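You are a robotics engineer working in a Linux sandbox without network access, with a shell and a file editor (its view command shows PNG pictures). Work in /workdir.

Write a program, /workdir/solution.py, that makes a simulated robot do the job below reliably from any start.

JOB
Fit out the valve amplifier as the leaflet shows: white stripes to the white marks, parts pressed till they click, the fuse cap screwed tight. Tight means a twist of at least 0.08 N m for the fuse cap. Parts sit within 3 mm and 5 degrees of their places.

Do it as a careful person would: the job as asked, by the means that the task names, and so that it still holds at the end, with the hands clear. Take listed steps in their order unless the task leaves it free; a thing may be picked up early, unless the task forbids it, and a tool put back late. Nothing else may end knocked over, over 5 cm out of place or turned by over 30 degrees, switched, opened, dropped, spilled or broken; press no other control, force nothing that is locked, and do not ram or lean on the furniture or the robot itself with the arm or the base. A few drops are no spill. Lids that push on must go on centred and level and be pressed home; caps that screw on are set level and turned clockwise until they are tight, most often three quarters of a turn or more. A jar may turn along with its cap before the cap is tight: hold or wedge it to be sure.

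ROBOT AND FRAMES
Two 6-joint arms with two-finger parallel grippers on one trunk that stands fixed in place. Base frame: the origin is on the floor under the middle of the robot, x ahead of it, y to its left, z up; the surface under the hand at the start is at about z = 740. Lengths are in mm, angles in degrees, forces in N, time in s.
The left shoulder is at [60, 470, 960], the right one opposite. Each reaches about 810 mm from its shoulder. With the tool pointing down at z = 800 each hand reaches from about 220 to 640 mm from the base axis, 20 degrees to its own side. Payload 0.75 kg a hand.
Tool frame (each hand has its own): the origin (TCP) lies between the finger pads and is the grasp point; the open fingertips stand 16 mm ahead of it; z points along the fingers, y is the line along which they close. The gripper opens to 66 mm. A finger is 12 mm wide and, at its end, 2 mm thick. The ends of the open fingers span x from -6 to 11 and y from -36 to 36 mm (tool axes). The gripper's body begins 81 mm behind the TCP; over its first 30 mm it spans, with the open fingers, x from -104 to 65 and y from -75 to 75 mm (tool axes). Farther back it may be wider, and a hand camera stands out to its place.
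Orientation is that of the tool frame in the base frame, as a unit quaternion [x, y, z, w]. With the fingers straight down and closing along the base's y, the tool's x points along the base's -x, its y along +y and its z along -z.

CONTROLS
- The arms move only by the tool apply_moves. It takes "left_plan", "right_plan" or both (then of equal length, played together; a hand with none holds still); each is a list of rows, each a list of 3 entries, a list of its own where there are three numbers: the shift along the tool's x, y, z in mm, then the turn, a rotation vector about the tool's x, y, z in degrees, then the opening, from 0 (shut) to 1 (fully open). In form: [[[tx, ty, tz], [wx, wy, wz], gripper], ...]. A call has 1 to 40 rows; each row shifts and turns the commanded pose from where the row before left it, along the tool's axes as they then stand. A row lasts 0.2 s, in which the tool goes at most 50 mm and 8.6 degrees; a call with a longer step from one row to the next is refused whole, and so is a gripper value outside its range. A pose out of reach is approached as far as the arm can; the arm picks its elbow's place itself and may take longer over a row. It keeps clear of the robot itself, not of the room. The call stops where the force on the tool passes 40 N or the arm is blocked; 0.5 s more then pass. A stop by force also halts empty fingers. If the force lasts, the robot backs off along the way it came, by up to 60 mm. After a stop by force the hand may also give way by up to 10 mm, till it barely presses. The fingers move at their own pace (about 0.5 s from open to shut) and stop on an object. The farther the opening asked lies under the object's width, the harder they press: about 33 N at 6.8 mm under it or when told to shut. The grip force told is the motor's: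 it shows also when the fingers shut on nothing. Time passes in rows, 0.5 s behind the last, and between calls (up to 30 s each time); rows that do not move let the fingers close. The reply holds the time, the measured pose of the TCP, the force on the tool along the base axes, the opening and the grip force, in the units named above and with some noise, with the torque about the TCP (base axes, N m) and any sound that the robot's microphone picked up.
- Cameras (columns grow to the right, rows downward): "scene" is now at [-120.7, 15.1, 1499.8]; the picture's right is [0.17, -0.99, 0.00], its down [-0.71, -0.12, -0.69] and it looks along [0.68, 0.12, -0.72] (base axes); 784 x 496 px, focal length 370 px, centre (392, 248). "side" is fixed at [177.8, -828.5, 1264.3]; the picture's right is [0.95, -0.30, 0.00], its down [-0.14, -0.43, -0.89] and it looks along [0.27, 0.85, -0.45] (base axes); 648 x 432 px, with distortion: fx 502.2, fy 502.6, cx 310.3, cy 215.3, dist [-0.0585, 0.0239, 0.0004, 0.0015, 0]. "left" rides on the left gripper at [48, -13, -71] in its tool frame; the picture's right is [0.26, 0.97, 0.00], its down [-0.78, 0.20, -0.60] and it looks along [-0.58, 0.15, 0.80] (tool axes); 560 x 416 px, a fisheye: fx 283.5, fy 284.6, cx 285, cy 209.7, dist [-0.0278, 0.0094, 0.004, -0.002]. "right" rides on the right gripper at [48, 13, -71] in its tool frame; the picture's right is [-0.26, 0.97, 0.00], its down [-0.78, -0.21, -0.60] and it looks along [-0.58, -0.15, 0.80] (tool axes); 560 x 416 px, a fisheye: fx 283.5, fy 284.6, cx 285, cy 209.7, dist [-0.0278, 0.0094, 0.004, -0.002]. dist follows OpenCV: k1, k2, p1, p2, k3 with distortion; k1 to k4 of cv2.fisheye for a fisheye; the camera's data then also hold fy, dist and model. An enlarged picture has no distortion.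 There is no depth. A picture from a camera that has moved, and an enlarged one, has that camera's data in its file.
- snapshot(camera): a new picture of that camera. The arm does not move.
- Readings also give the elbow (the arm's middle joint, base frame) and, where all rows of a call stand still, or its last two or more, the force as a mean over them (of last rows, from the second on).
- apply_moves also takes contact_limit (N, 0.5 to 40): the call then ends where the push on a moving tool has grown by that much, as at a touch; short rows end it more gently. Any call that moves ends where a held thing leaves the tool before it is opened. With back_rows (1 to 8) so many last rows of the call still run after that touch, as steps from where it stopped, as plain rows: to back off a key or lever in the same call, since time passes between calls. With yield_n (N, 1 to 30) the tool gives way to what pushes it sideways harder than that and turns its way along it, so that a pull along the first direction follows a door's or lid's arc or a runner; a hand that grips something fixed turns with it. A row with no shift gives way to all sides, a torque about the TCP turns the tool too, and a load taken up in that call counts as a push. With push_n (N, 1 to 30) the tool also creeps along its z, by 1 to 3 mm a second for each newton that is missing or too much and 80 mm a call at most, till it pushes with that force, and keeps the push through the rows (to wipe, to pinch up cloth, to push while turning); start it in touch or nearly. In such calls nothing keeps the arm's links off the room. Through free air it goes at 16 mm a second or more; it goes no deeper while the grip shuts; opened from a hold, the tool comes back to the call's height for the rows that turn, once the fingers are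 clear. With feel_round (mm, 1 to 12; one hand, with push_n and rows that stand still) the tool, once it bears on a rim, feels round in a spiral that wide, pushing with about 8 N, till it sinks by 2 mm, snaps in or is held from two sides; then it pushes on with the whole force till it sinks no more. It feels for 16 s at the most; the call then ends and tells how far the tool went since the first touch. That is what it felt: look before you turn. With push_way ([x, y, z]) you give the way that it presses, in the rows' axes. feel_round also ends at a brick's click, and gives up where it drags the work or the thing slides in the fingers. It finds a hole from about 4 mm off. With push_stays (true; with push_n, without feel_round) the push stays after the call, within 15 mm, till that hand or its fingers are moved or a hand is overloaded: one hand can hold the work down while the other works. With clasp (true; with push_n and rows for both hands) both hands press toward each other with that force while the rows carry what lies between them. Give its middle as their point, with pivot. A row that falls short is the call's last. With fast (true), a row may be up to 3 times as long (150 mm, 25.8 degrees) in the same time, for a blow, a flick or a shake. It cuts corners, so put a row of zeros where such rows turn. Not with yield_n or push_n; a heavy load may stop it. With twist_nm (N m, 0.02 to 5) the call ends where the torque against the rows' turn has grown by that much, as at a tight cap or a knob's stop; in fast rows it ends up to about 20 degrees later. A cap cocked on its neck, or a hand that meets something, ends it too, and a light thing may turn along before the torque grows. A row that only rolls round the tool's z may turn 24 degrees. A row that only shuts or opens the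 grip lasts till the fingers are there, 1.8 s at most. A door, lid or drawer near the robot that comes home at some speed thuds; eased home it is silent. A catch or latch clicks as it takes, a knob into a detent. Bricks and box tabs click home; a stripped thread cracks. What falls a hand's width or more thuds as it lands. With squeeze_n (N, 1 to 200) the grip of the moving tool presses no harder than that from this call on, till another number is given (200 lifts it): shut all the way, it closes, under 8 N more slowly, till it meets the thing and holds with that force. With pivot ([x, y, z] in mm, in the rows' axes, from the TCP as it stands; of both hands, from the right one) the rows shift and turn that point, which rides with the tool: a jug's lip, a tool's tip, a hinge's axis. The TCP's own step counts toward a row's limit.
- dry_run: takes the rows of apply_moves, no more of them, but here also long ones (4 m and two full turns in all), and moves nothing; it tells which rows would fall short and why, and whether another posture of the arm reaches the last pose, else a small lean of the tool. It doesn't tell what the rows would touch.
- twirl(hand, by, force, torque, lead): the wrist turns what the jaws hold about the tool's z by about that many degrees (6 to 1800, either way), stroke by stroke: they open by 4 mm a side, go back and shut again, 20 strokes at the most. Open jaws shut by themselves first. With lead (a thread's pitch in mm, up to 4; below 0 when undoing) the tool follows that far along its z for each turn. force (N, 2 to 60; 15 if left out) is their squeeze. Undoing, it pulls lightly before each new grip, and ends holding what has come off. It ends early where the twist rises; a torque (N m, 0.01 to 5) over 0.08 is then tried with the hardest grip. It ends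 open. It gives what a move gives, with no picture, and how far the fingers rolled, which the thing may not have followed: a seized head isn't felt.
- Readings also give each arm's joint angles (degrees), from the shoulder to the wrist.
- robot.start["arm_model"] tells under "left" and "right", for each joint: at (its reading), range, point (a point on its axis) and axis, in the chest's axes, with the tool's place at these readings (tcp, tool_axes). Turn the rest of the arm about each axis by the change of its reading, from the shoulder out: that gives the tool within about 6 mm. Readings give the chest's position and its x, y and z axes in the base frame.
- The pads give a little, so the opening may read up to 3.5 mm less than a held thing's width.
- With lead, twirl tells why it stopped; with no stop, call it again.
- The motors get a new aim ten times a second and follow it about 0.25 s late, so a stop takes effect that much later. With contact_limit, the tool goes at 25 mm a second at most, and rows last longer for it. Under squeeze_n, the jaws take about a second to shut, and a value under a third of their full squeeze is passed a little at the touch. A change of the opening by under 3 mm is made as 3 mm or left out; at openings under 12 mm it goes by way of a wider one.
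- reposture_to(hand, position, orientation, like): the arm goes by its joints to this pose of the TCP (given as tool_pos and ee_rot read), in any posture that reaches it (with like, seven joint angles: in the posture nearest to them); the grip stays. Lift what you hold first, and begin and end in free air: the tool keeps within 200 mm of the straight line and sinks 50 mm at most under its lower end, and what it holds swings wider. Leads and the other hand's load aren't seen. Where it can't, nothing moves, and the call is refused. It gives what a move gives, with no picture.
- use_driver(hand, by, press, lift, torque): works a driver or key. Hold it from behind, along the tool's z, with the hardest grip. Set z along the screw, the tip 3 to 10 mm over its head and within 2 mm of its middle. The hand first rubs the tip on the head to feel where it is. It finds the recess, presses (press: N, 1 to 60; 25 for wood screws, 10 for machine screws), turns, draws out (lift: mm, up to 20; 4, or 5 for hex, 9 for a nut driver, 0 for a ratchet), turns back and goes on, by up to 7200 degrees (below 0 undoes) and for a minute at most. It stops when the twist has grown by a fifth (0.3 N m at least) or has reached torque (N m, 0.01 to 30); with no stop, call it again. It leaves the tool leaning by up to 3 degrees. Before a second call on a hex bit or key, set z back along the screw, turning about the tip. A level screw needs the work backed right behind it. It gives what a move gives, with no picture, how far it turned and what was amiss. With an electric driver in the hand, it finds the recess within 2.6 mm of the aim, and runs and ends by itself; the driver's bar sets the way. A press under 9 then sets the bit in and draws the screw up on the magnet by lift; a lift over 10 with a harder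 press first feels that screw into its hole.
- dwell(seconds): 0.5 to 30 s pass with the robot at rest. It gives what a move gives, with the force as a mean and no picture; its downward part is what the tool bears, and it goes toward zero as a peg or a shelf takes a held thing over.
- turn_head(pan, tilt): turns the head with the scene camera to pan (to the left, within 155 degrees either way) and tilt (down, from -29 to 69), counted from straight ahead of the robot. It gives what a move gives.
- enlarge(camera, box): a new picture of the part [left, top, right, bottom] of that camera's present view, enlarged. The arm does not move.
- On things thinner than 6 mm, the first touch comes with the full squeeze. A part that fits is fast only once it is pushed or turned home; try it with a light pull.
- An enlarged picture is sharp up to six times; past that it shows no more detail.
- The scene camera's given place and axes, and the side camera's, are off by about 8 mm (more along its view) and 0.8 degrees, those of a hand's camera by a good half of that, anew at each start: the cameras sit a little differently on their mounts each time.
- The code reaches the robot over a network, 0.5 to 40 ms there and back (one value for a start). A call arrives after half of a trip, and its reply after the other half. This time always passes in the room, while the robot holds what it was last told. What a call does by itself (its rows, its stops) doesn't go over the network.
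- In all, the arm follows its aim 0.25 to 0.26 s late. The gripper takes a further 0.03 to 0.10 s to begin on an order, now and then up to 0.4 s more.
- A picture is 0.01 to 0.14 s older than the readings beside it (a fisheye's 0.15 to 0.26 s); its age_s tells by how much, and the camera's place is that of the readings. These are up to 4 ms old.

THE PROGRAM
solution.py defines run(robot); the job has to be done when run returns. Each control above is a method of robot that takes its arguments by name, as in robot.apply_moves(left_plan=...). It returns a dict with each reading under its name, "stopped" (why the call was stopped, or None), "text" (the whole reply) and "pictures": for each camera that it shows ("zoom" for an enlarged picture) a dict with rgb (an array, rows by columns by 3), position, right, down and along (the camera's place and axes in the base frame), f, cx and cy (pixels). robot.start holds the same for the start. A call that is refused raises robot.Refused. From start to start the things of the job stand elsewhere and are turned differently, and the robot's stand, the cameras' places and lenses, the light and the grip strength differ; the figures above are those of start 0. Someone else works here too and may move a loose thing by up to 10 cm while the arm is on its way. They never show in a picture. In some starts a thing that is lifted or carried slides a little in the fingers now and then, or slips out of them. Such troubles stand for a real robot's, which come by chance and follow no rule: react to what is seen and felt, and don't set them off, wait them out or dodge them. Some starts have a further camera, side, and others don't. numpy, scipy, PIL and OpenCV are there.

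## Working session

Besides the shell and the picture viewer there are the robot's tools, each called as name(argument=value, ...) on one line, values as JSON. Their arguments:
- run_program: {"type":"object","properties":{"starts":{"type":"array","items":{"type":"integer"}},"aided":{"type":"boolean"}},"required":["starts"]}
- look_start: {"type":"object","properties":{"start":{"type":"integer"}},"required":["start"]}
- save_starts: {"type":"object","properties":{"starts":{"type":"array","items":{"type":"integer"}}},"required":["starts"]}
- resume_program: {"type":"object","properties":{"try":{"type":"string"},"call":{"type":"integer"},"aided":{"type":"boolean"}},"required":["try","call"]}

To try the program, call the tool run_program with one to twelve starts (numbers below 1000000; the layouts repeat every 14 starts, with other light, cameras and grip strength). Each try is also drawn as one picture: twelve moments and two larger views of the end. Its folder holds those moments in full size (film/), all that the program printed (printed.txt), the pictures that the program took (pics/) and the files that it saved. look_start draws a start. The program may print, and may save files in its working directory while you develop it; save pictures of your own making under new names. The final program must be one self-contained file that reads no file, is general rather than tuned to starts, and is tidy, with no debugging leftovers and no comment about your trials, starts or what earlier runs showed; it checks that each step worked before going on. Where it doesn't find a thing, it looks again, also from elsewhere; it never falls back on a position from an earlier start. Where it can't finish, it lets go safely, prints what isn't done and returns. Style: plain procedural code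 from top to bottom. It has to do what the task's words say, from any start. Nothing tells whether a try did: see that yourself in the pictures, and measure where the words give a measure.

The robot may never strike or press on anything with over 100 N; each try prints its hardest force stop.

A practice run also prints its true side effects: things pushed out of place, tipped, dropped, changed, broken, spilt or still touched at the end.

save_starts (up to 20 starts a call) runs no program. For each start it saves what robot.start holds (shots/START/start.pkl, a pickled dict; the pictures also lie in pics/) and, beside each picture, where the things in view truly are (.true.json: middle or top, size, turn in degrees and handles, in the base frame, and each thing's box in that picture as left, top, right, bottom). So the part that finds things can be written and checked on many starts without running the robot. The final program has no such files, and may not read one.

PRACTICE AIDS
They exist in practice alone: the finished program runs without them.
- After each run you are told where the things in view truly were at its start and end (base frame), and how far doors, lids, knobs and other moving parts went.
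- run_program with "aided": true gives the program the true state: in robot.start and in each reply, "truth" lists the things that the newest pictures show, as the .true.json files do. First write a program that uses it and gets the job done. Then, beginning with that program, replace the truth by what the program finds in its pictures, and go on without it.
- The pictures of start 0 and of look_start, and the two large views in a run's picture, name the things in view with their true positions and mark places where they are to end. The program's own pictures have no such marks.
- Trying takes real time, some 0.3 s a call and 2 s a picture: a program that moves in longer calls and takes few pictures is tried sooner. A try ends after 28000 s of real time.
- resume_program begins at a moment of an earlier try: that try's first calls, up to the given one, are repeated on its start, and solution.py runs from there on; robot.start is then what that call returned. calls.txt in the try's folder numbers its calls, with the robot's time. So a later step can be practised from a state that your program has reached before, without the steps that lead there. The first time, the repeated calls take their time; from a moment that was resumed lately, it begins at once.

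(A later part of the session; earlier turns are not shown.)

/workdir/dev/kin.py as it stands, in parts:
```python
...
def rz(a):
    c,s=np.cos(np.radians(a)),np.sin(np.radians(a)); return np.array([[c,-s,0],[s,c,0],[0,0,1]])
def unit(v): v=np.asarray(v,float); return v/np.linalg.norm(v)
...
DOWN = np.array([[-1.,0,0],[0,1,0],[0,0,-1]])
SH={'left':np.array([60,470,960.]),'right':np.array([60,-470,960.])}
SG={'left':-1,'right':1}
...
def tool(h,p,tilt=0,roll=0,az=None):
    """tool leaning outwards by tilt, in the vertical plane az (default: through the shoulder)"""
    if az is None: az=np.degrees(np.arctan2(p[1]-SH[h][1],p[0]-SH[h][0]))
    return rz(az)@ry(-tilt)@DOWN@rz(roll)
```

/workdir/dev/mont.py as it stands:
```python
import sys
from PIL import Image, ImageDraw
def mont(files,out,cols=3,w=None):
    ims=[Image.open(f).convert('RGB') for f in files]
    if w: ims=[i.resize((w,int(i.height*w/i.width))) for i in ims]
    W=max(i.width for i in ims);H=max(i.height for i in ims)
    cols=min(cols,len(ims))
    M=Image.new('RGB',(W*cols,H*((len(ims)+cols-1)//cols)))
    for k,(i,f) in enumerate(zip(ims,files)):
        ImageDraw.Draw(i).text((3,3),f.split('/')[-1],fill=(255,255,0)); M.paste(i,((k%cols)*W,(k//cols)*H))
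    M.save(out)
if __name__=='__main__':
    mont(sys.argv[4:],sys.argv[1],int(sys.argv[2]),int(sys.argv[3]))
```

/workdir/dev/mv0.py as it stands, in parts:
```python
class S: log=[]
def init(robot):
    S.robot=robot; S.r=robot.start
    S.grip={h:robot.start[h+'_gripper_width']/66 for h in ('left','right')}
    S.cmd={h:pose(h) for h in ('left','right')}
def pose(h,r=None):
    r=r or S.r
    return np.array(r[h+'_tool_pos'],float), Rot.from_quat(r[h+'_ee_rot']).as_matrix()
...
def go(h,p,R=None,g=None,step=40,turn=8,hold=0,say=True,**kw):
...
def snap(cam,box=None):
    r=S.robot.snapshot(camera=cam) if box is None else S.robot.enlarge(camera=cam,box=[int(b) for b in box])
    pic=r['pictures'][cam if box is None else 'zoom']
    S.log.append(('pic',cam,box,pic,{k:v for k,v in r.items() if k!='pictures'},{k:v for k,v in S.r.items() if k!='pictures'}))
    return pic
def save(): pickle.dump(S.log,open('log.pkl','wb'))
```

View /workdir/view/a.png

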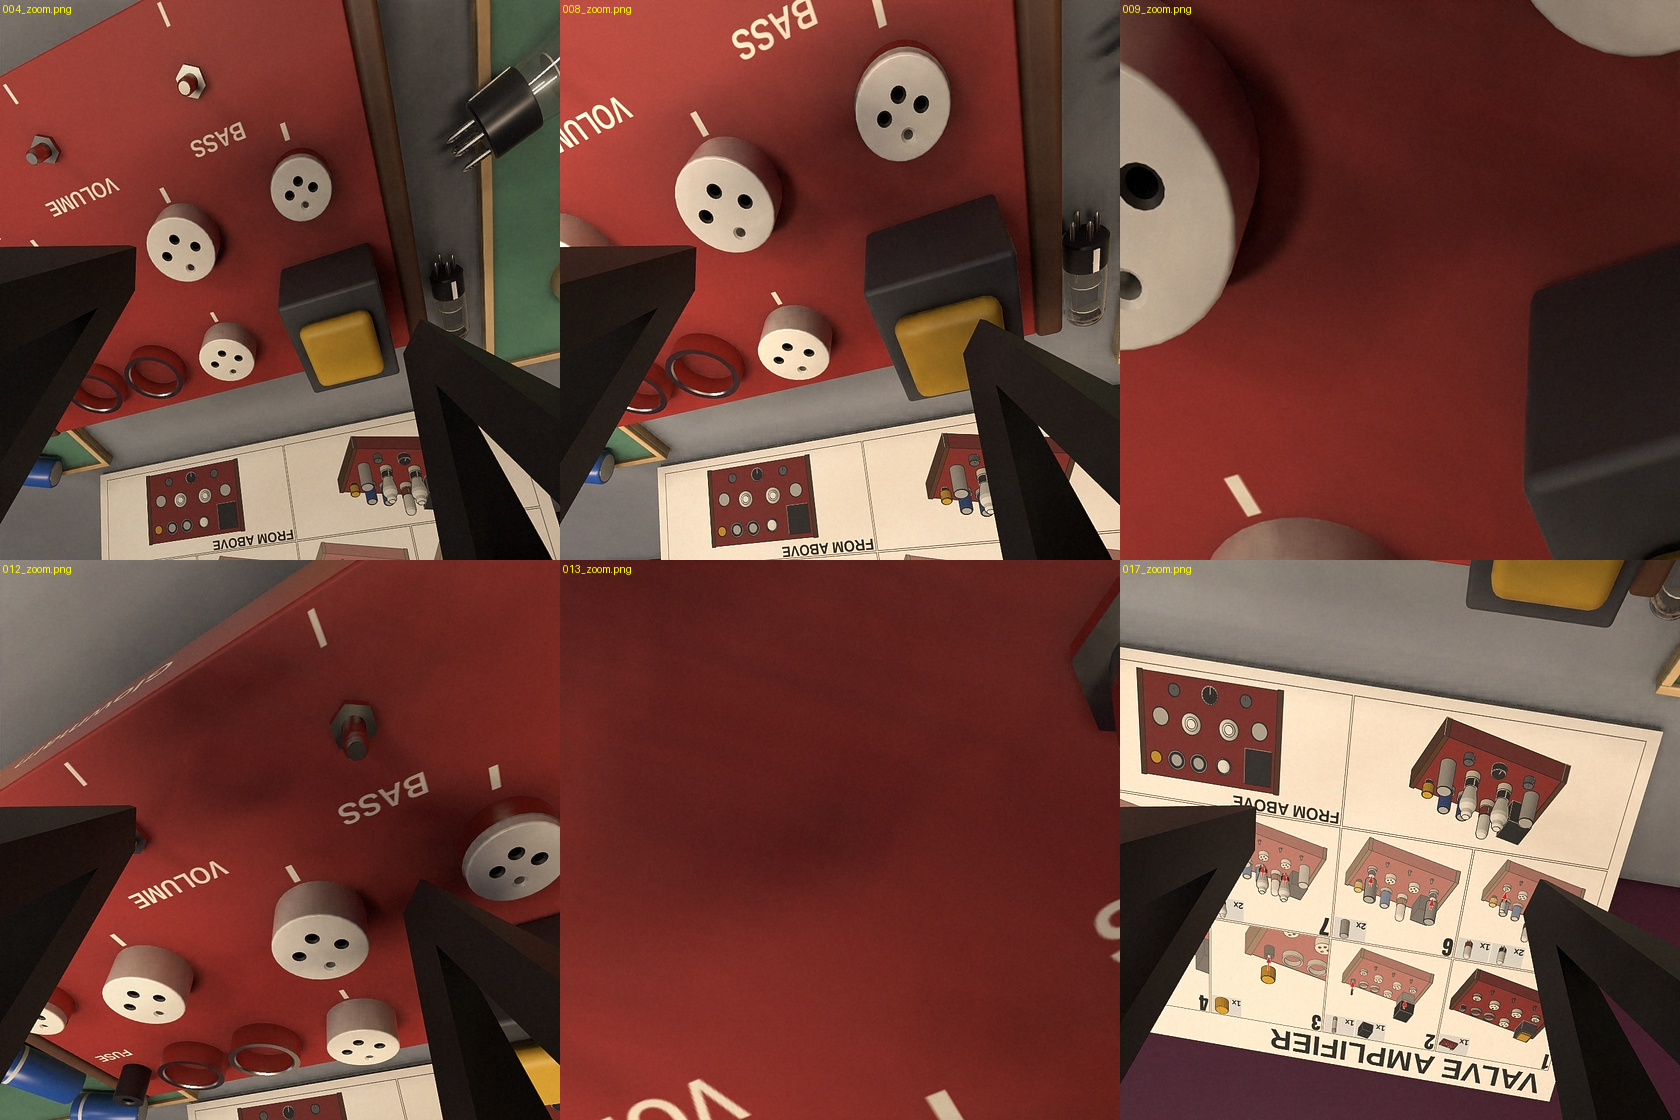

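View /workdir/view/b.png

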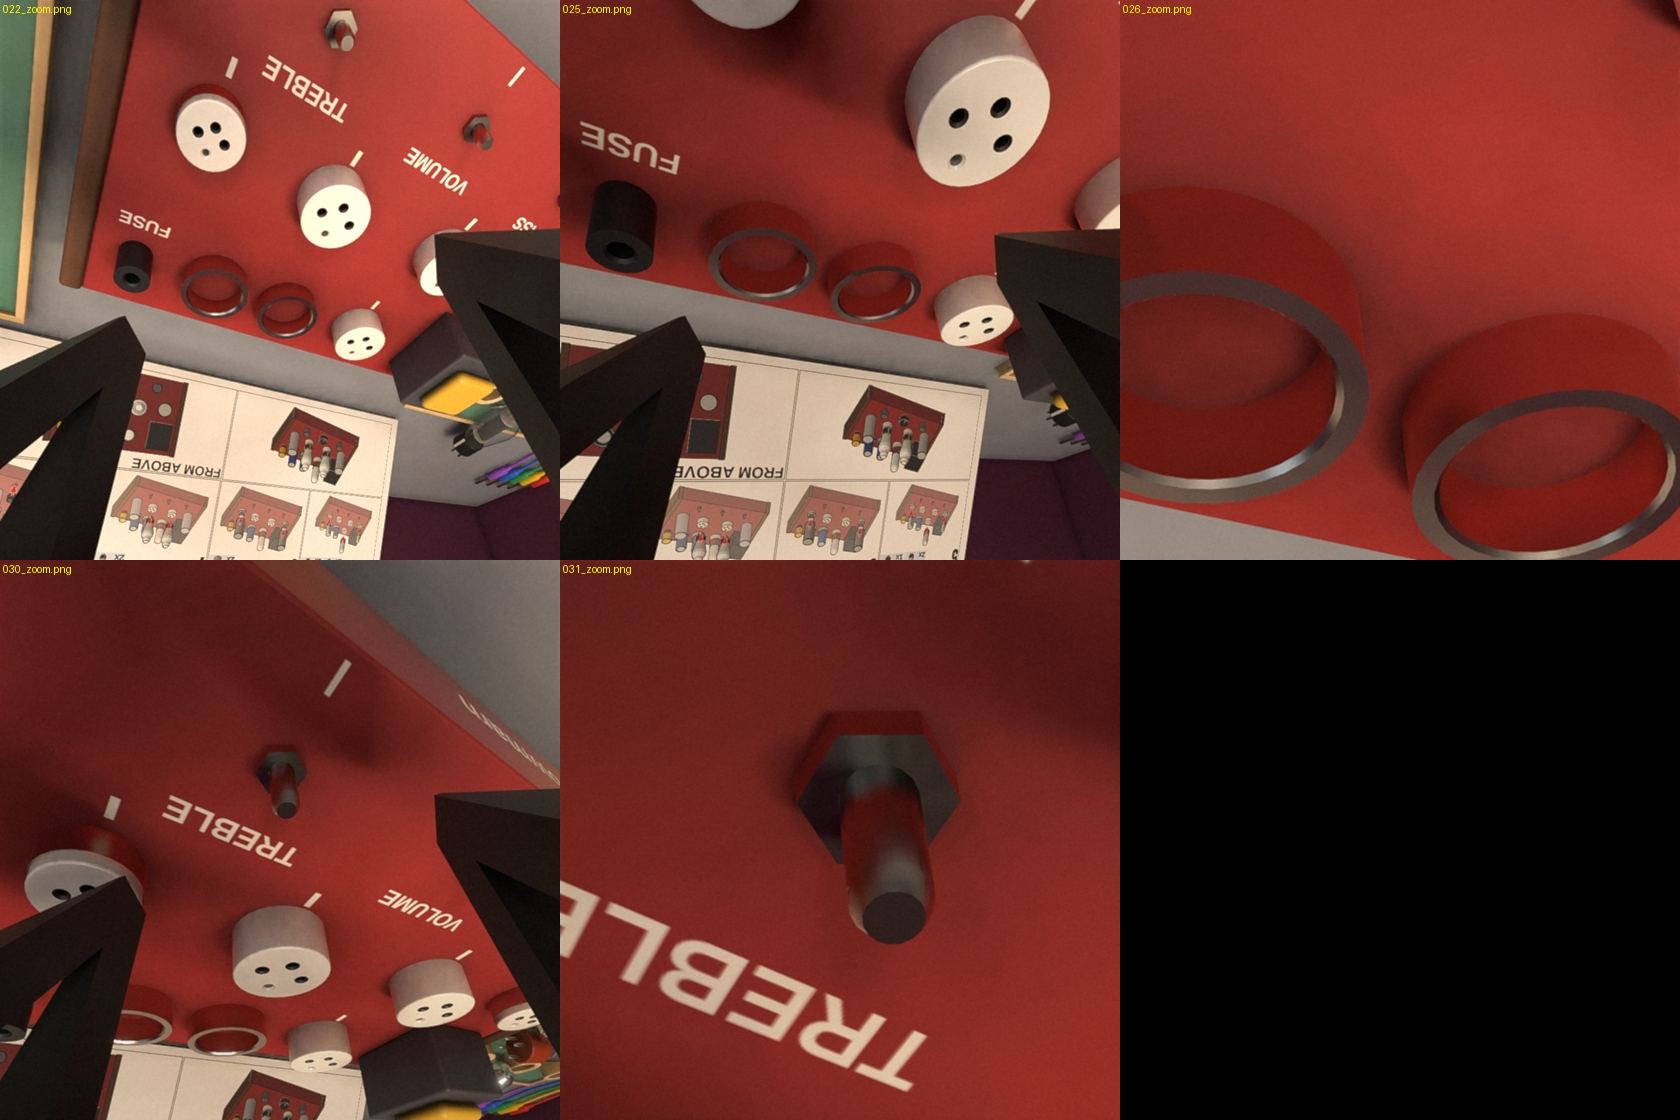

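View /workdir/view/c.png

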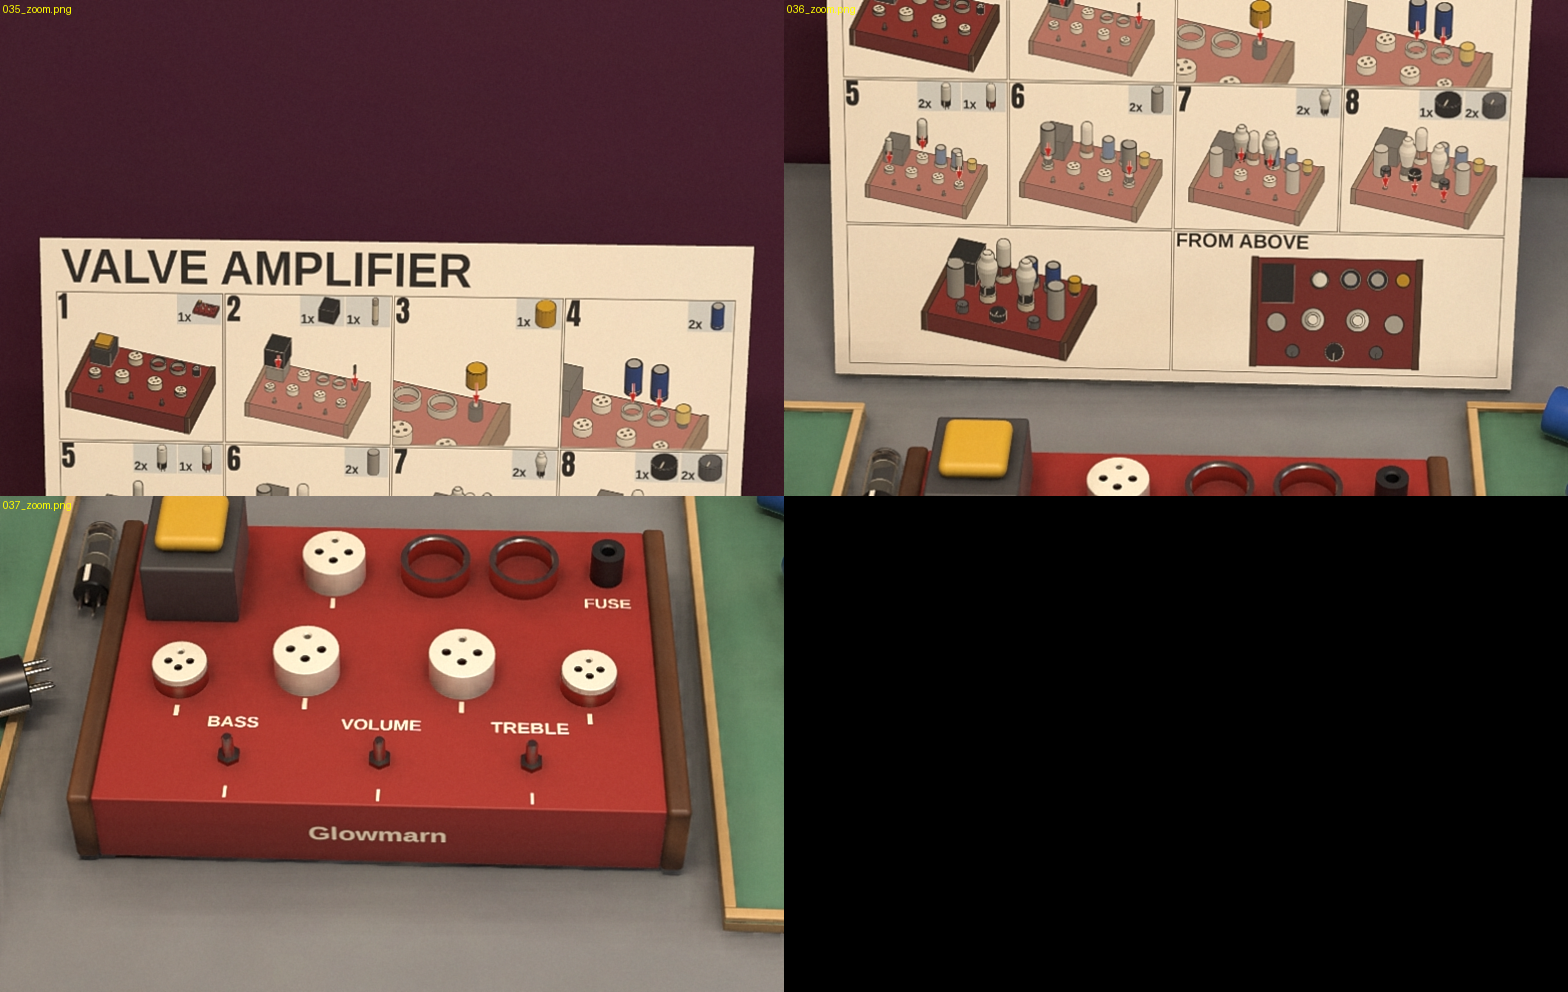

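```bash
cd /workdir; cat > /tmp/ba0.py <<'EOF'
exec(open('dev/kin.py').read())
import json
from scipy.optimize import least_squares
def cam(n):
    j=json.load(open(f'runs/004_start12/pics/{n}_zoom.json')); return j
obs={'004':dict(sL=(301,187),lL=(182,247),br=(227,357),r1=(154,376),k1=(185,87),k2=(32,157),m1=(165,14),m2=(11,94),msL=(285,131),mlL=(165,195),mbr=(214,317)),
'022':dict(sR=(211,136),lR=(335,212),br=(358,343),r1=(286,316),r2=(214,296),fu=(132,278),k3=(347,43),k2=(485,143),m2=(516,77),msR=(232,67),mlR=(356,158),mlL=(472,224),mbr=(375,305)),
'012':dict(lL=(320,945-560),lR=(143,995-560),br=(363,1046-560),r1=(263,1058-560),r2=(190,1076-560),fu=(128,1099-560),k1=(356,746-560),m1=(317,627-560),m2=(75,774-560),msL=(495,777-560),mlL=(292,873-560),mlR=(117,940-560),mbr=(343,994-560)),
'037':dict(sL=(180,163),lL=(306,151),lR=(462,154),sR=(589,172),br=(334,54),r1=(435,59),r2=(523,61),fu=(607,54),k1=(226,240),k2=(379,244),k3=(531,247),m1=(224,295),m2=(377,298),m3=(532,302),msL=(176,213),mlL=(304,207),mlR=(461,210),msR=(590,222),mbr=(332,107),
 cFL=(93,799-496),cFR=(667,810-496),cBR=(643,533-496))}
def pts(v):
    sx,sy,sz,lx,ly,lz,bx,by,bz,r1,r2,ry_,rz_,fx,fy,fz,kx,ky,kz,my,msy,mly,mby=v
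    return dict(sL=(-sx,sy,sz),sR=(sx,sy,sz),lL=(-lx,ly,lz),lR=(lx,ly,lz),br=(bx,by,bz),r1=(r1,ry_,rz_),r2=(r2,ry_,rz_),fu=(fx,fy,fz),k1=(-kx,ky,kz),k2=(0,ky,kz),k3=(kx,ky,kz),
     m1=(-kx,my,0),m2=(0,my,0),m3=(kx,my,0),msL=(-sx,msy,0),msR=(sx,msy,0),mlL=(-lx,mly,0),mlR=(lx,mly,0),mbr=(bx,mby,0),cFL=(-140,-98,0),cFR=(140,-98,0),cBR=(140,98,0))
v0=np.array([107,-5,12,40,0,18,-30,60,18,20,67,62,12,113,62,20,75,-62,15,-90,-30,-25,40.])
Rc=rz(-89);pc=np.array([545,50,782.])
def res(x):
    P=pts(x[:len(v0)]);out=[]
    for i,(n,o) in enumerate(obs.items()):
        c=cam(n);d=x[len(v0)+6*i:][:6]
        R=Rot.from_rotvec(np.radians(d[3:])).as_matrix()@np.array([c['right'],c['down'],c['along']]).T;p=c['position']+d[:3]
        for k,uv in o.items():
            q=R.T@(Rc@P[k]+pc-p); out+=list(c['f']*q[:2]/q[2]+[c['cx'],c['cy']]-uv)
        out+=list(d*0.01)
    return np.array(out)
r=least_squares(res,np.r_[v0,np.zeros(6*len(obs))])
for k,v in pts(r.x[:len(v0)]).items(): print(k,np.array(v))
print(r.x[len(v0):].reshape(-1,6), np.abs(r.fun).max(), r.fun.std())
EOF
python3 /tmp/ba0.py; cat runs/004_start12/pics/00[34]*.json runs/004_start12/pics/037*.json
```

```text
sL [-105.76  -17.66   13.21]
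sR [105.76 -17.66  13.21]
lL [-40.4  -11.05  15.17]
lR [ 40.4  -11.05  15.17]
br [-30.4   62.51  15.74]
r1 [25.02 64.08 11.56]
r2 [73.1  64.08 11.56]
fu [118.19  64.12  18.79]
k1 [-75.42 -69.32  14.83]
k2 [  0.   -69.32  14.83]
k3 [ 75.42 -69.32  14.83]
m1 [-75.42 -90.9    0.  ]
m2 [  0.  -90.9   0. ]
m3 [ 75.42 -90.9    0.  ]
msL [-105.76  -39.      0.  ]
msR [105.76 -39.     0.  ]
mlL [-40.4  -33.02   0.  ]
mlR [ 40.4  -33.02   0.  ]
mbr [-30.4   39.71   0.  ]
cFL [-140  -98    0]
cFR [140 -98   0]
cBR [140  98   0]
[[-2.65  1.48  7.11  2.53 -0.15  1.61]
 [ 6.73  1.29  3.68  1.23 -1.19  1.14]
 [11.49  2.82  1.52  1.42 -0.12  1.48]
 [-6.41 -7.04  3.8   0.83  0.26  0.15]] 3.4721185224508986 0.8948615789315474
{"position": [459.5, 172.9, 992.3], "right": [0.3424, 0.9386, -0.0421], "down": [0.6652, -0.2105, 0.7165], "along": [0.6636, -0.2733, -0.6963], "f": 283.5, "cx": 285.0, "cy": 209.7, "fy": 284.6, "dist": [-0.0278, 0.0094, 0.004, -0.002], "model": "fisheye", "age_s": 0.216}{"position": [459.7, 172.8, 992.4], "right": [0.3425, 0.9386, -0.0423], "down": [0.6648, -0.2103, 0.7169], "along": [0.6639, -0.2735, -0.6959], "f": 420.3, "cx": 292.3, "cy": 393.4, "age_s": 0.203}{"position": [-115.7, 4.9, 1506.4], "right": [0.0541, -0.9985, 0.0], "down": [-0.668, -0.0362, -0.7433], "along": [0.7422, 0.0402, -0.669], "f": 1873.0, "cx": 392.0, "cy": -11.3, "age_s": 0.033}
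```

```bash
cd /workdir; python3 dev/mont.py view/a.png 4 400 shots/{0,1,2,3,4,5,9,12}/pics/000_right.png shots/{0,1,2,3}/pics/000_left.png; cat > /tmp/t.py <<'EOF'
exec(open('dev/kin.py').read())
for s in range(0,14):
    st=pickle.load(open(f'shots/{s}/start.pkl','rb'))
    o=[]
    for h in SH:
        P=st['pictures'][h]; p=np.array(st[h+'_tool_pos']); R=Rot.from_quat(st[h+'_ee_rot']).as_matrix()
        C=R.T@np.array([P['right'],P['down'],P['along']]).T
        o+=[R.T@(P['position']-p), Rot.from_matrix(C).as_euler('zyz',degrees=True),P['f'],P['cx']]
    print(s,*o)
EOF
python3 /tmp/t.py
```

```text
0 [ 48.79 -12.42 -71.32] [-89.96  36.7  165.11] 283.5 285.0 [ 48.31  12.6  -70.6 ] [ -89.9    36.72 -165.26] 283.5 285.0
1 [ 47.51 -12.22 -71.43] [-90.04  36.59 165.04] 283.5 285.0 [ 47.68  13.05 -70.64] [ -90.16   36.5  -165.06] 283.5 285.0
2 [ 47.35 -12.24 -71.37] [-89.92  36.68 165.08] 283.5 285.0 [ 47.95  13.1  -70.71] [ -89.81   36.67 -165.31] 283.5 285.0
3 [ 47.38 -12.32 -71.32] [-89.83  36.53 164.92] 283.5 285.0 [ 48.63  12.9  -70.3 ] [ -89.92   36.54 -165.21] 283.5 285.0
4 [ 47.52 -12.57 -71.45] [-89.88  36.65 165.09] 283.5 285.0 [ 48.01  12.94 -70.88] [ -89.98   36.52 -165.06] 283.5 285.0
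5 [ 47.32 -13.02 -71.33] [-89.92  36.51 165.13] 283.5 285.0 [ 48.01  12.9  -70.6 ] [ -90.09   36.53 -165.05] 283.5 285.0
6 [ 47.63 -12.42 -71.33] [-89.98  36.59 165.19] 283.5 285.0 [ 48.29  13.06 -70.73] [ -90.05   36.54 -165.05] 283.5 285.0
7 [ 47.56 -13.37 -71.66] [-89.85  36.63 165.01] 283.5 285.0 [ 47.97  12.74 -70.39] [ -90.01   36.62 -165.16] 283.5 285.0
8 [ 47.39 -12.69 -71.41] [-90.15  36.6  165.27] 283.5 285.0 [ 47.51  12.9  -70.71] [ -90.14   36.59 -165.13] 283.5 285.0
9 [ 48.88 -12.97 -71.3 ] [-90.03  36.68 165.15] 283.5 285.0 [ 48.22  12.3  -70.69] [ -90.14   36.66 -165.1 ] 283.5 285.0
10 [ 49.07 -12.27 -70.99] [-90.01  36.59 165.24] 283.5 285.0 [ 48.31  12.8  -70.6 ] [ -90.1    36.56 -165.04] 283.5 285.0
11 [ 48.55 -12.42 -71.32] [-90.08  36.51 165.2 ] 283.5 285.0 [ 48.06  12.59 -70.8 ] [ -90.17   36.56 -164.98] 283.5 285.0
12 [ 48.74 -13.63 -70.92] [-89.97  36.56 165.11] 283.5 285.0 [ 51.78  13.86 -67.39] [ -89.96   36.54 -165.28] 283.5 285.0
13 [ 48.37 -12.03 -71.41] [-89.92  36.57 165.15] 283.5 285.0 [ 48.33  13.1  -70.61] [ -89.91   36.64 -165.17] 283.5 285.0
```

View /workdir/view/a.png

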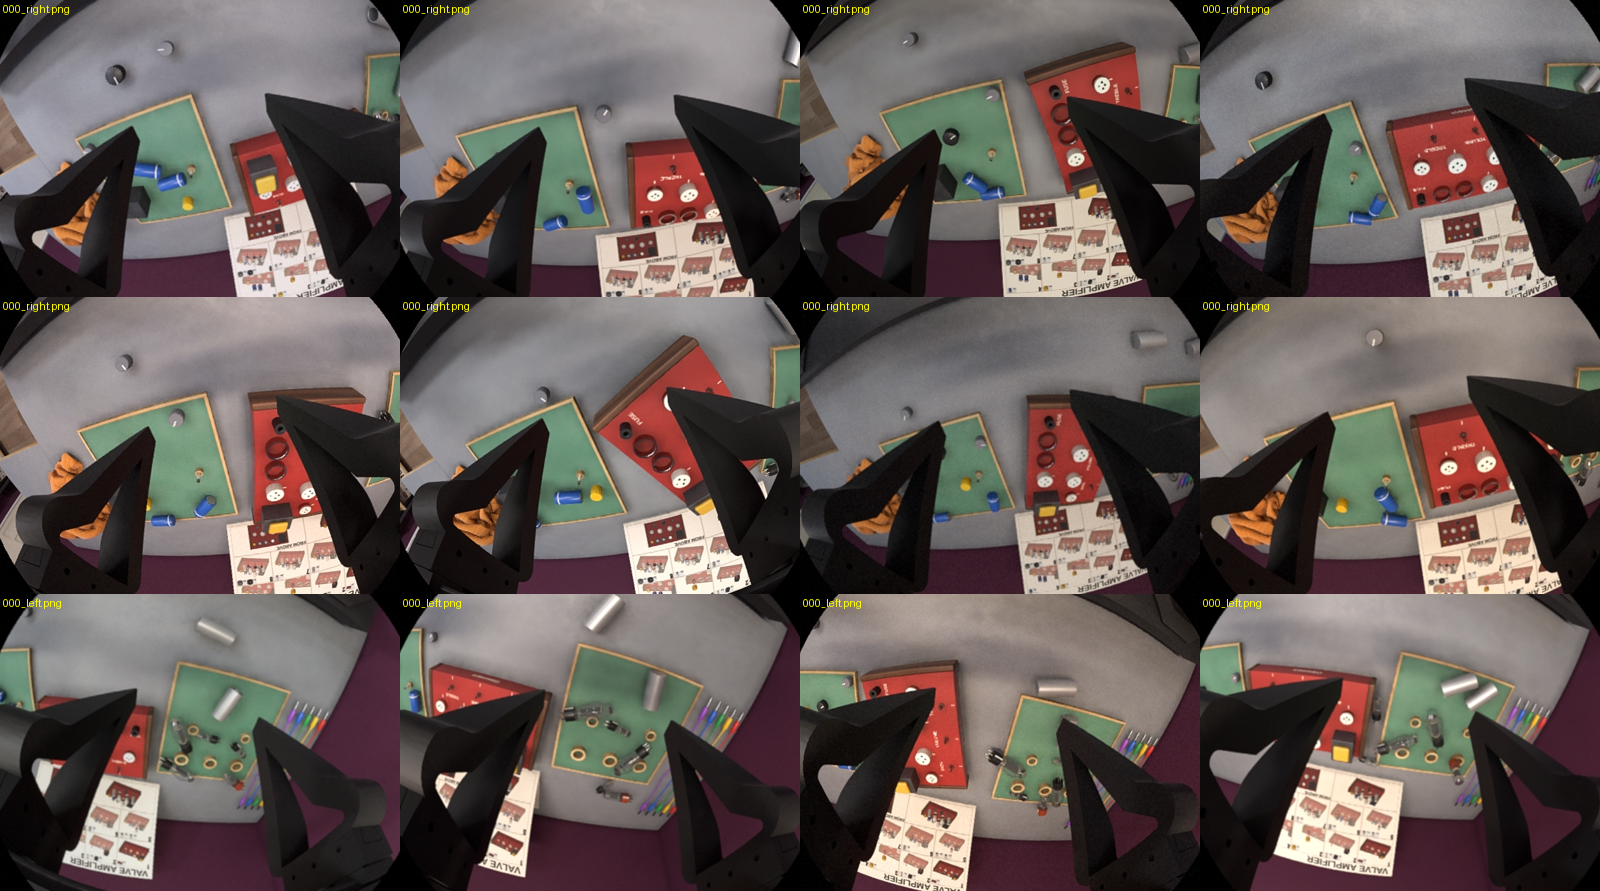

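```bash
cd /workdir; cat > dev/e3.py <<'EOF'
def sbox(P,half):
    c=S.scene; q=np.array([c['right'],c['down'],c['along']])@(P-c['position'])
    u=c['f']*q[:2]/q[2]+[c['cx'],c['cy']]; w=half*c['f']/q[2]
    return [u[0]-w*1.58,u[1]-w,u[0]+w*1.58,u[1]+w]
def run(robot):
    init(robot)
    go('left',[330,420,1050],DOWN)
    h='right'
    robot.turn_head(pan=-15,tilt=40); S.scene=snap('scene')
    go(h,[300,-200,880],DOWN)
    for g in (1,.6,.3,0):
        go(h,[300,-200,880],DOWN,g=g,hold=5); snap(h,[100,40,460,400])
    go(h,[300,-200,1000],DOWN,g=1)
    p=np.array([330,-100,1000.])
    v=unit(p+[0,0,80]-S.scene['position'])
    z=unit(np.array([0,0,-1])-v*(-v[2])); 
    for roll in (0,90,-90,150):
        R=np.array([-v,np.cross(z,-v),z]).T@rz(roll)
        go(h,p,R,hold=2); snap('scene',sbox(p-z*90,130))
        if roll==-90: go(h,p,np.array([-v,np.cross(z,-v),z]).T)
    go(h,p,DOWN)
    go(h,p,DOWN@rz(-90),g=0.3,hold=3); snap('scene',sbox(p+[0,0,90],130))
    go(h,p,DOWN,g=0.3,hold=3); snap('scene',sbox(p+[0,0,90],130))
    save()
EOF
cat dev/kin.py dev/mv0.py dev/e3.py > solution.py
```

```text
(no output)
```

run_program(starts=[6])

```text
start 6: the program ran to its end; ended at 42 s after 27 calls; force stops 0; side effects: none; picture: runs/005_start6/film.png
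truly, at the start (base frame, mm): amplifier chassis middle [550.0, 60.0, 789.0], turned -90.0 degrees; fuse middle [567.0, -171.0, 764.0], turned -89.0 degrees; transformer cover middle [572.0, -292.0, 776.0], turned -137.0 degrees; large valve middle [528.0, 446.0, 767.0], turned 42.0 degrees; large valve middle [685.0, 267.0, 768.0], turned -179.0 degrees; brown-based valve middle [675.0, 366.0, 762.0], turned 143.0 degrees; small valve middle [557.0, 252.0, 762.0], turned -140.0 degrees; small valve middle [624.0, 416.0, 758.0], turned 175.0 degrees; valve screen middle [452.0, 365.0, 766.0], turned 39.0 degrees; valve screen middle [353.0, 465.0, 758.0], turned 80.0 degrees; capacitor middle [691.0, -312.0, 763.0], turned 147.0 degrees; capacitor middle [677.0, -208.0, 763.0], turned 73.0 degrees; grey knob middle [334.0, -69.0, 749.0], turned 38.0 degrees; black knob middle [376.0, -345.0, 749.0], turned -81.0 degrees; grey knob middle [457.0, -345.0, 757.0], turned 164.0 degrees; fuse cap middle [616.0, -165.0, 760.0], turned 57.0 degrees
truly, at the end (base frame, mm): amplifier chassis middle [550.0, 60.0, 789.0], turned -90.0 degrees; fuse middle [567.0, -171.0, 764.0], turned -89.0 degrees; transformer cover middle [572.0, -292.0, 776.0], turned -137.0 degrees; large valve middle [528.0, 446.0, 767.0], turned 42.0 degrees; large valve middle [685.0, 267.0, 768.0], turned -179.0 degrees; brown-based valve middle [675.0, 366.0, 762.0], turned 143.0 degrees; small valve middle [557.0, 252.0, 762.0], turned -140.0 degrees; small valve middle [624.0, 416.0, 758.0], turned 175.0 degrees; valve screen middle [452.0, 365.0, 766.0], turned 39.0 degrees; valve screen middle [353.0, 465.0, 758.0], turned 80.0 degrees; capacitor middle [691.0, -312.0, 763.0], turned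 147.0 degrees; capacitor middle [677.0, -208.0, 763.0], turned 73.0 degrees; grey knob middle [334.0, -69.0, 749.0], turned 38.0 degrees; black knob middle [376.0, -345.0, 749.0], turned -81.0 degrees; grey knob middle [457.0, -345.0, 757.0], turned 164.0 degrees; fuse cap middle [616.0, -165.0, 760.0], turned 57.0 degrees
left go [ 330.  420. 1050.] err [ 2.8  1.2 -1.2] dq [-0.39  0.52 -0.21  0.1  -0.31 -0.39] F [6.6, -1.4, 1.6] w 66.0 t 1.4 None
right go [ 300. -200.  880.] err [-0.6  1.1 -1.3] dq [ 0.03  0.56 -0.51  0.3   0.44 -0.07] F [5.3, 5.8, -1.4] w 66.0 t 4.2 None
right go [ 300. -200.  880.] err [-1.1  0.4 -1.9] dq [ 0.03  0.46 -0.21  0.3   0.24 -0.07] F [4.5, 5.7, -2.3] w 66.0 t 5.9 None
right go [ 300. -200.  880.] err [-1.3  0.1 -1.7] dq [ 0.13  0.26 -0.01  0.2   0.14  0.13] F [5.6, 5.8, -1.9] w 40.0 t 7.8 None
right go [ 300. -200.  880.] err [-1.6  0.1 -1.7] dq [0.13 0.26 0.09 0.3  0.14 0.13] F [4.3, 5.7, -2.0] w 20.1 t 9.8 None
right go [ 300. -200.  880.] err [-1.7  0.1 -1.6] dq [ 0.03  0.16  0.09  0.4   0.04 -0.07] F [3.8, 4.7, -1.1] w 0.0 t 11.7 None
right go [ 300. -200. 1000.] err [-0.5 -0.2 -5.7] dq [-0.17  0.36  0.65  0.4  -0.71 -0.37] F [1.0, 0.7, -4.3] w 66.0 t 12.8 None
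right go [ 330. -100. 1000.] err [0.  0.1 1.7] dq [-0.06 -0.36  0.25  0.08 -0.25 -0.14] F [-11.2, -8.0, -3.4] w 66.0 t 14.9 None
right go [ 330. -100. 1000.] err [-0.3  0.   2. ] dq [-0.06 -0.36  0.25  0.18 -0.15 -0.44] F [4.0, 3.8, 2.0] w 66.0 t 18.2 None
right go [ 330. -100. 1000.] err [-0.4  0.   1.7] dq [-0.06 -0.36  0.25  0.18 -0.15  0.06] F [-6.3, -5.0, -1.4] w 66.0 t 23.8 None
right go [ 330. -100. 1000.] err [-0.2  0.   2.1] dq [-0.06 -0.36  0.15  0.28 -0.05 -0.34] F [-3.0, -2.0, -0.3] w 66.0 t 26.7 None
right go [ 330. -100. 1000.] err [ 0.1 -0.1  1.3] dq [ -0.16  -0.26   0.25   0.28  -0.25 327.76] F [-2.3, -1.8, 0.3] w 66.0 t 30.4 None
right go [ 330. -100. 1000.] err [ 0.1 -0.5 -4.7] dq [ -6.58  -9.96  18.01  16.9  -22.16 -35.38] F [6.7, 9.0, 0.4] w 66.0 t 35.1 None
right go [ 330. -100. 1000.] err [-0.2 -1.3 -4. ] dq [ -6.58 -10.36  18.41  16.9  -22.46 -35.08] F [0.9, 1.1, -2.6] w 20.1 t 38.7 None
right go [ 330. -100. 1000.] err [-0.7 -1.1 -3.7] dq [ -6.58 -10.36  18.51  17.1  -22.46 -35.88] F [1.2, 2.6, -1.6] w 20.1 t 42.2 None
```

```bash
cd /workdir/runs/005_start6/pics; Z=$(ls *zoom.png); set -- $Z; python3 /workdir/dev/mont.py /workdir/view/a.png 2 0 $1 $2 $3 $4;  python3 /workdir/dev/mont.py /workdir/view/b.png 2 0 $5 $6 $7 $8 $9 ${10}; cat ${1%.png}.json
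```

```text
{"position": [251.5, -186.1, 949.2], "right": [0.2582, 0.966, -0.0061], "down": [0.7807, -0.2049, 0.5904], "along": [0.569, -0.1572, -0.8071], "f": 298.8, "cx": 291.2, "cy": 256.8, "age_s": 0.196}
```

View /workdir/view/a.png

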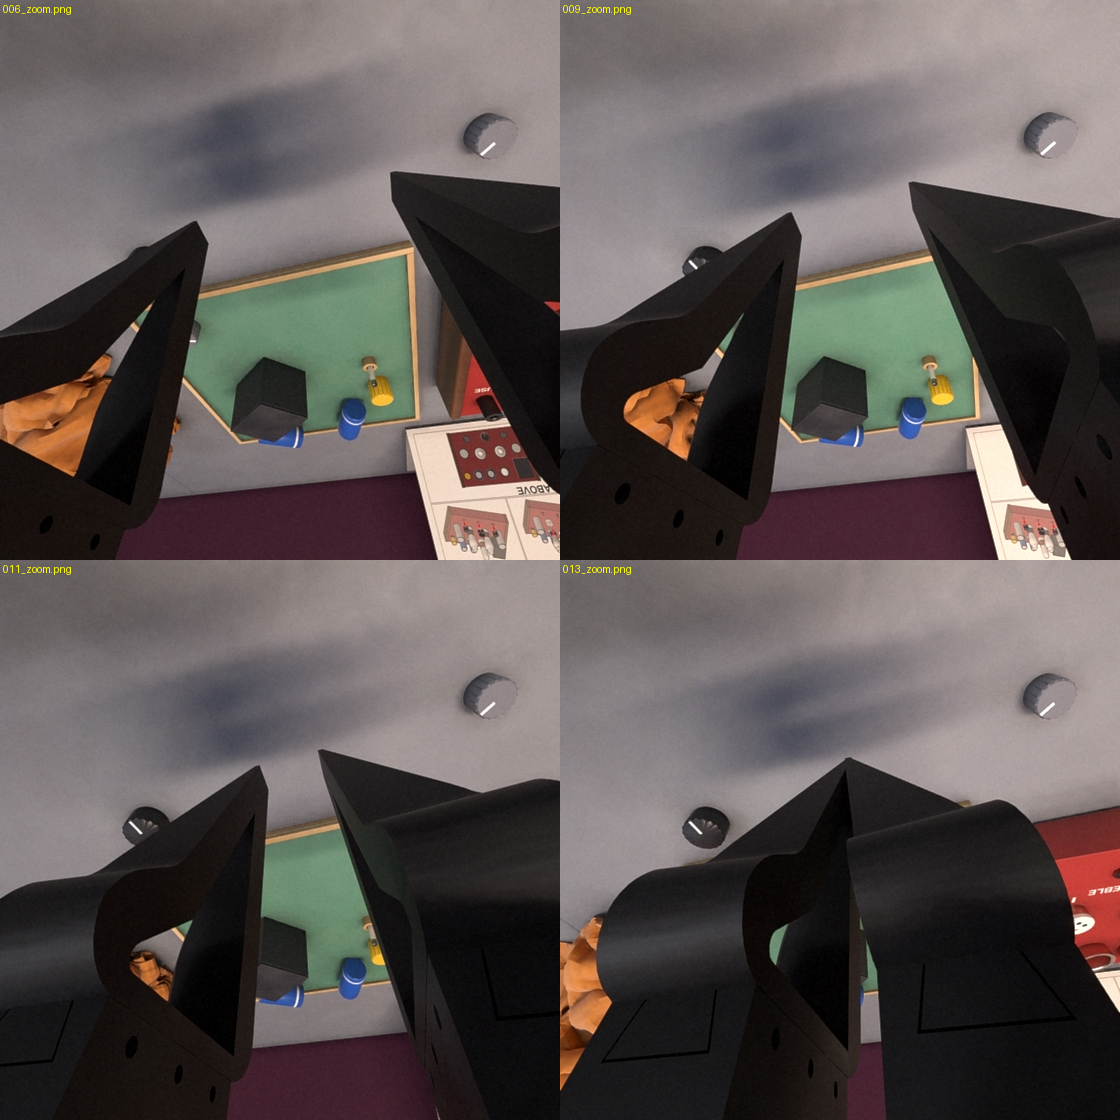

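View /workdir/view/b.png

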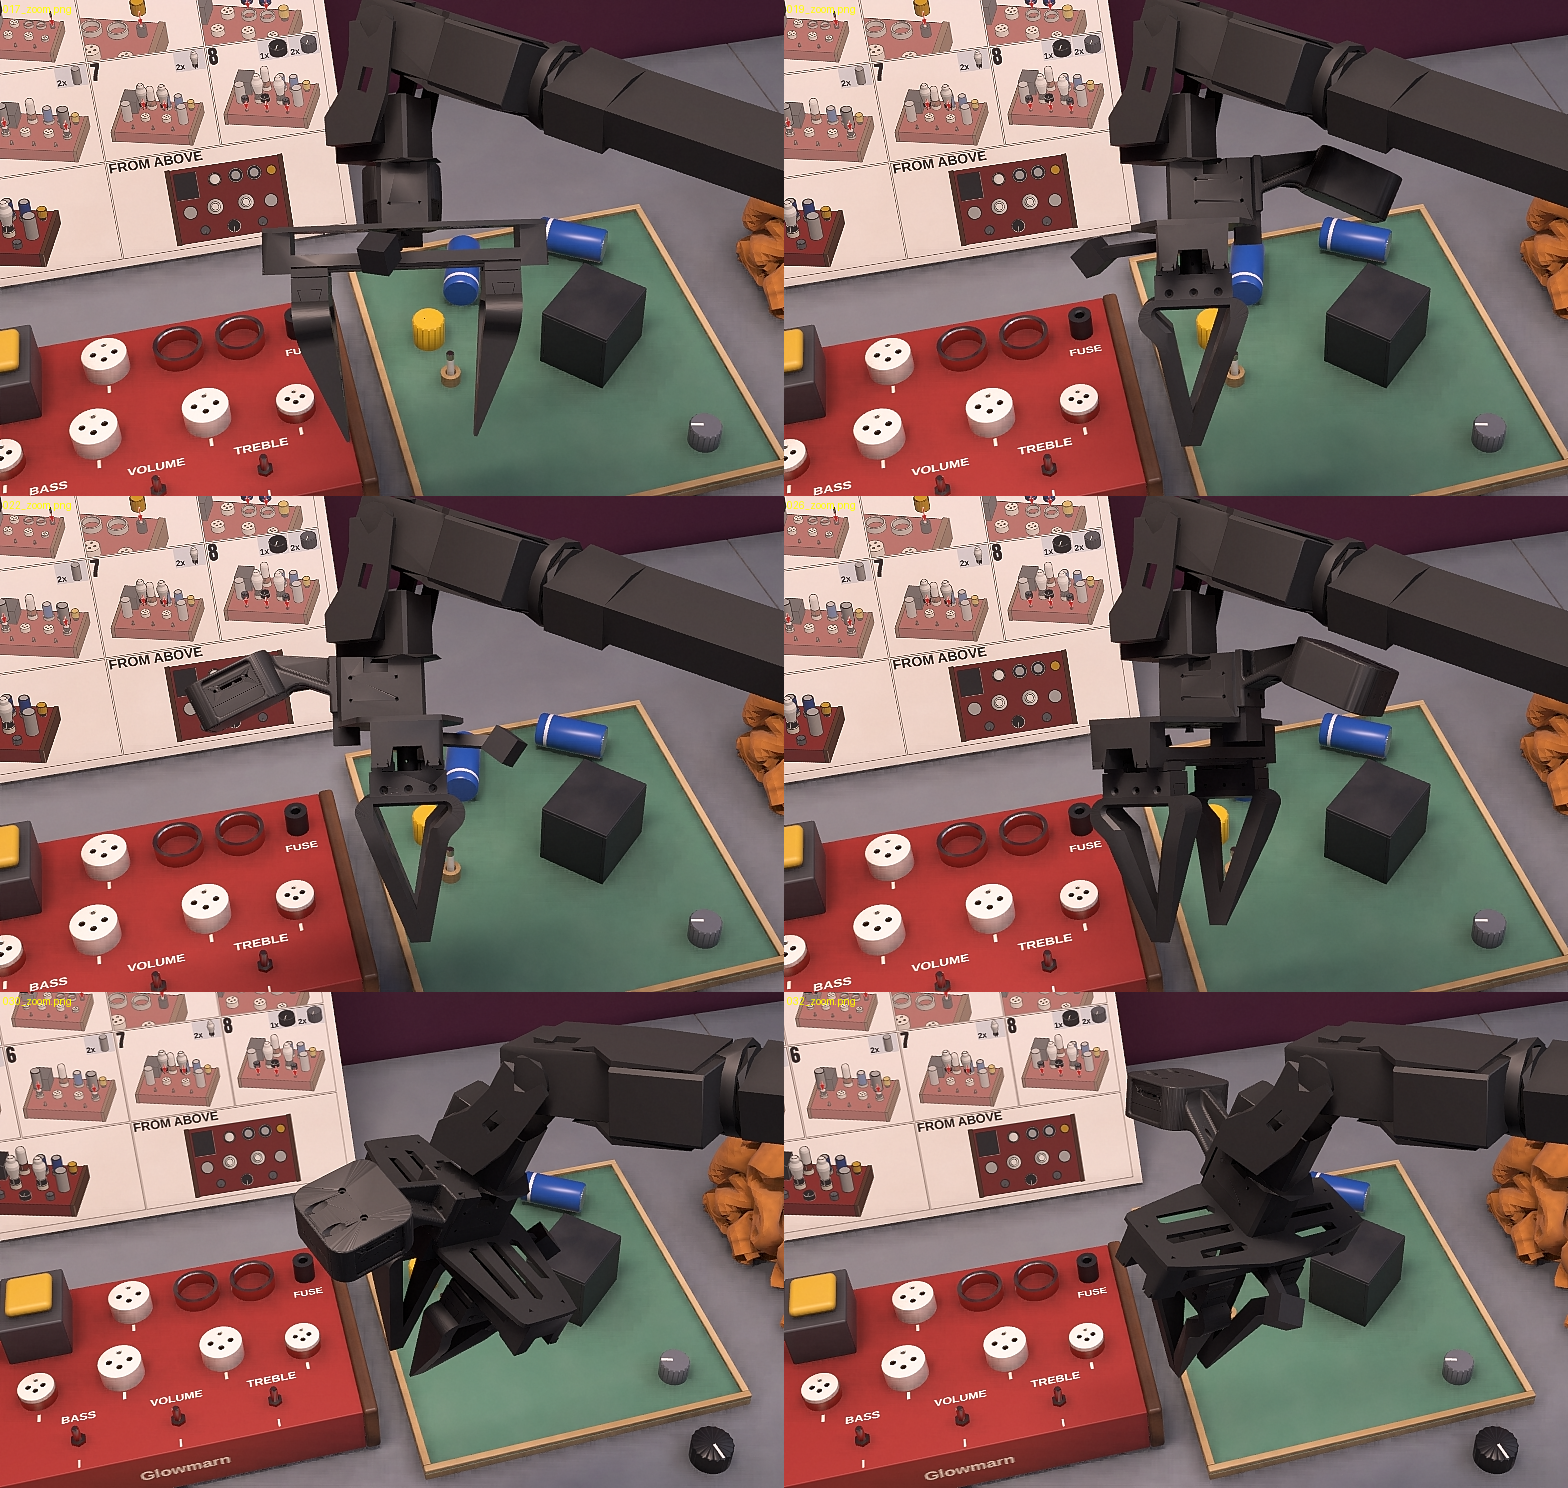

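```bash
cd /workdir; cat >> dev/mv0.py <<'EOF'
CAMP={'left':np.array([48,-13,-71.]),'right':np.array([48,13,-71.])}
def fishbox(c,P,half):
    q=np.array([c['right'],c['down'],c['along']])@(P-c['position'])
    th=np.arctan2(np.hypot(q[0],q[1]),q[2]); u=283.5*th*unit(q[:2])+[285,209.7]; w=283.5*half/np.linalg.norm(q)
    return [max(0,u[0]-w),max(0,u[1]-w),min(560,u[0]+w),min(416,u[1]+w)]
def camof(h):
    p,R=pose(h); s=SG[h]
    C=R@np.array([[-.26*s,.97,0],[-.78,-.21*s,-.6],[-.58,-.15*s,.8]]).T
    return dict(position=p+R@CAMP[h],right=C[:,0],down=C[:,1],along=C[:,2])
def look(h,P,dist=150,tilt=0,roll=0,half=70,off=14,pic=True):
    P=np.array(P,float); R=tool(h,P,tilt,roll)
    d=np.array([-np.sin(np.radians(off)),-CAMP[h][1]/dist,np.cos(np.radians(off))])
    p=P-R@(CAMP[h]+unit(d)*dist)
    if go(h,p,R,hold=2) is not None and pic: return snap(h,fishbox(camof(h),P,half))
EOF
cat > dev/e4.py <<'EOF'
def run(robot):
    init(robot)
    go('right',[330,-420,1050],DOWN)
    h='left'
    look(h,[574,292,767],180,0,half=70)
    look(h,[556,357,763],170,0,half=58)
    look(h,[530,437,758],160,0,half=42)
    look(h,[599,392,758],160,0,half=42)
    look(h,[708,431,773],180,20,half=70)
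    look(h,[530,437,758],170,25,half=42)
    look(h,[574,292,767],180,25,half=70)
    look(h,[297,428,758],160,0,half=50)
    look(h,[290,249,758],160,0,half=50)
    look(h,[580,365,758],330,0,half=190,off=25)
    go(h,[330,420,1050],DOWN)
    h='right'
    look(h,[357,-284,749],150,0,half=25)
    look(h,[470,-248,757],150,0,half=25)
    look(h,[556,-175,764],160,25,half=25)
    look(h,[576,-215,764],160,15,half=25)
    look(h,[660,-164,763],180,25,half=42)
    look(h,[530,-337,776],200,10,half=60)
    go(h,[330,-420,1050],DOWN)
    robot.turn_head(pan=0,tilt=46); S.scene=snap('scene')
    def sbox(P,half):
        c=S.scene; q=np.array([c['right'],c['down'],c['along']])@(P-c['position'])
        u=c['f']*q[:2]/q[2]+[c['cx'],c['cy']]; w=half*c['f']/q[2]
        return [u[0]-w*1.58,u[1]-w,u[0]+w*1.58,u[1]+w]
    snap('scene',sbox(np.array([620,350,750]),125))
    snap('scene',sbox(np.array([380,350,750]),125))
    snap('scene',sbox(np.array([600,-270,750]),125))
    snap('scene',sbox(np.array([380,-270,750]),125))
    save()
EOF
cat dev/kin.py dev/mv0.py dev/e4.py > solution.py
```

```text
(no output)
```

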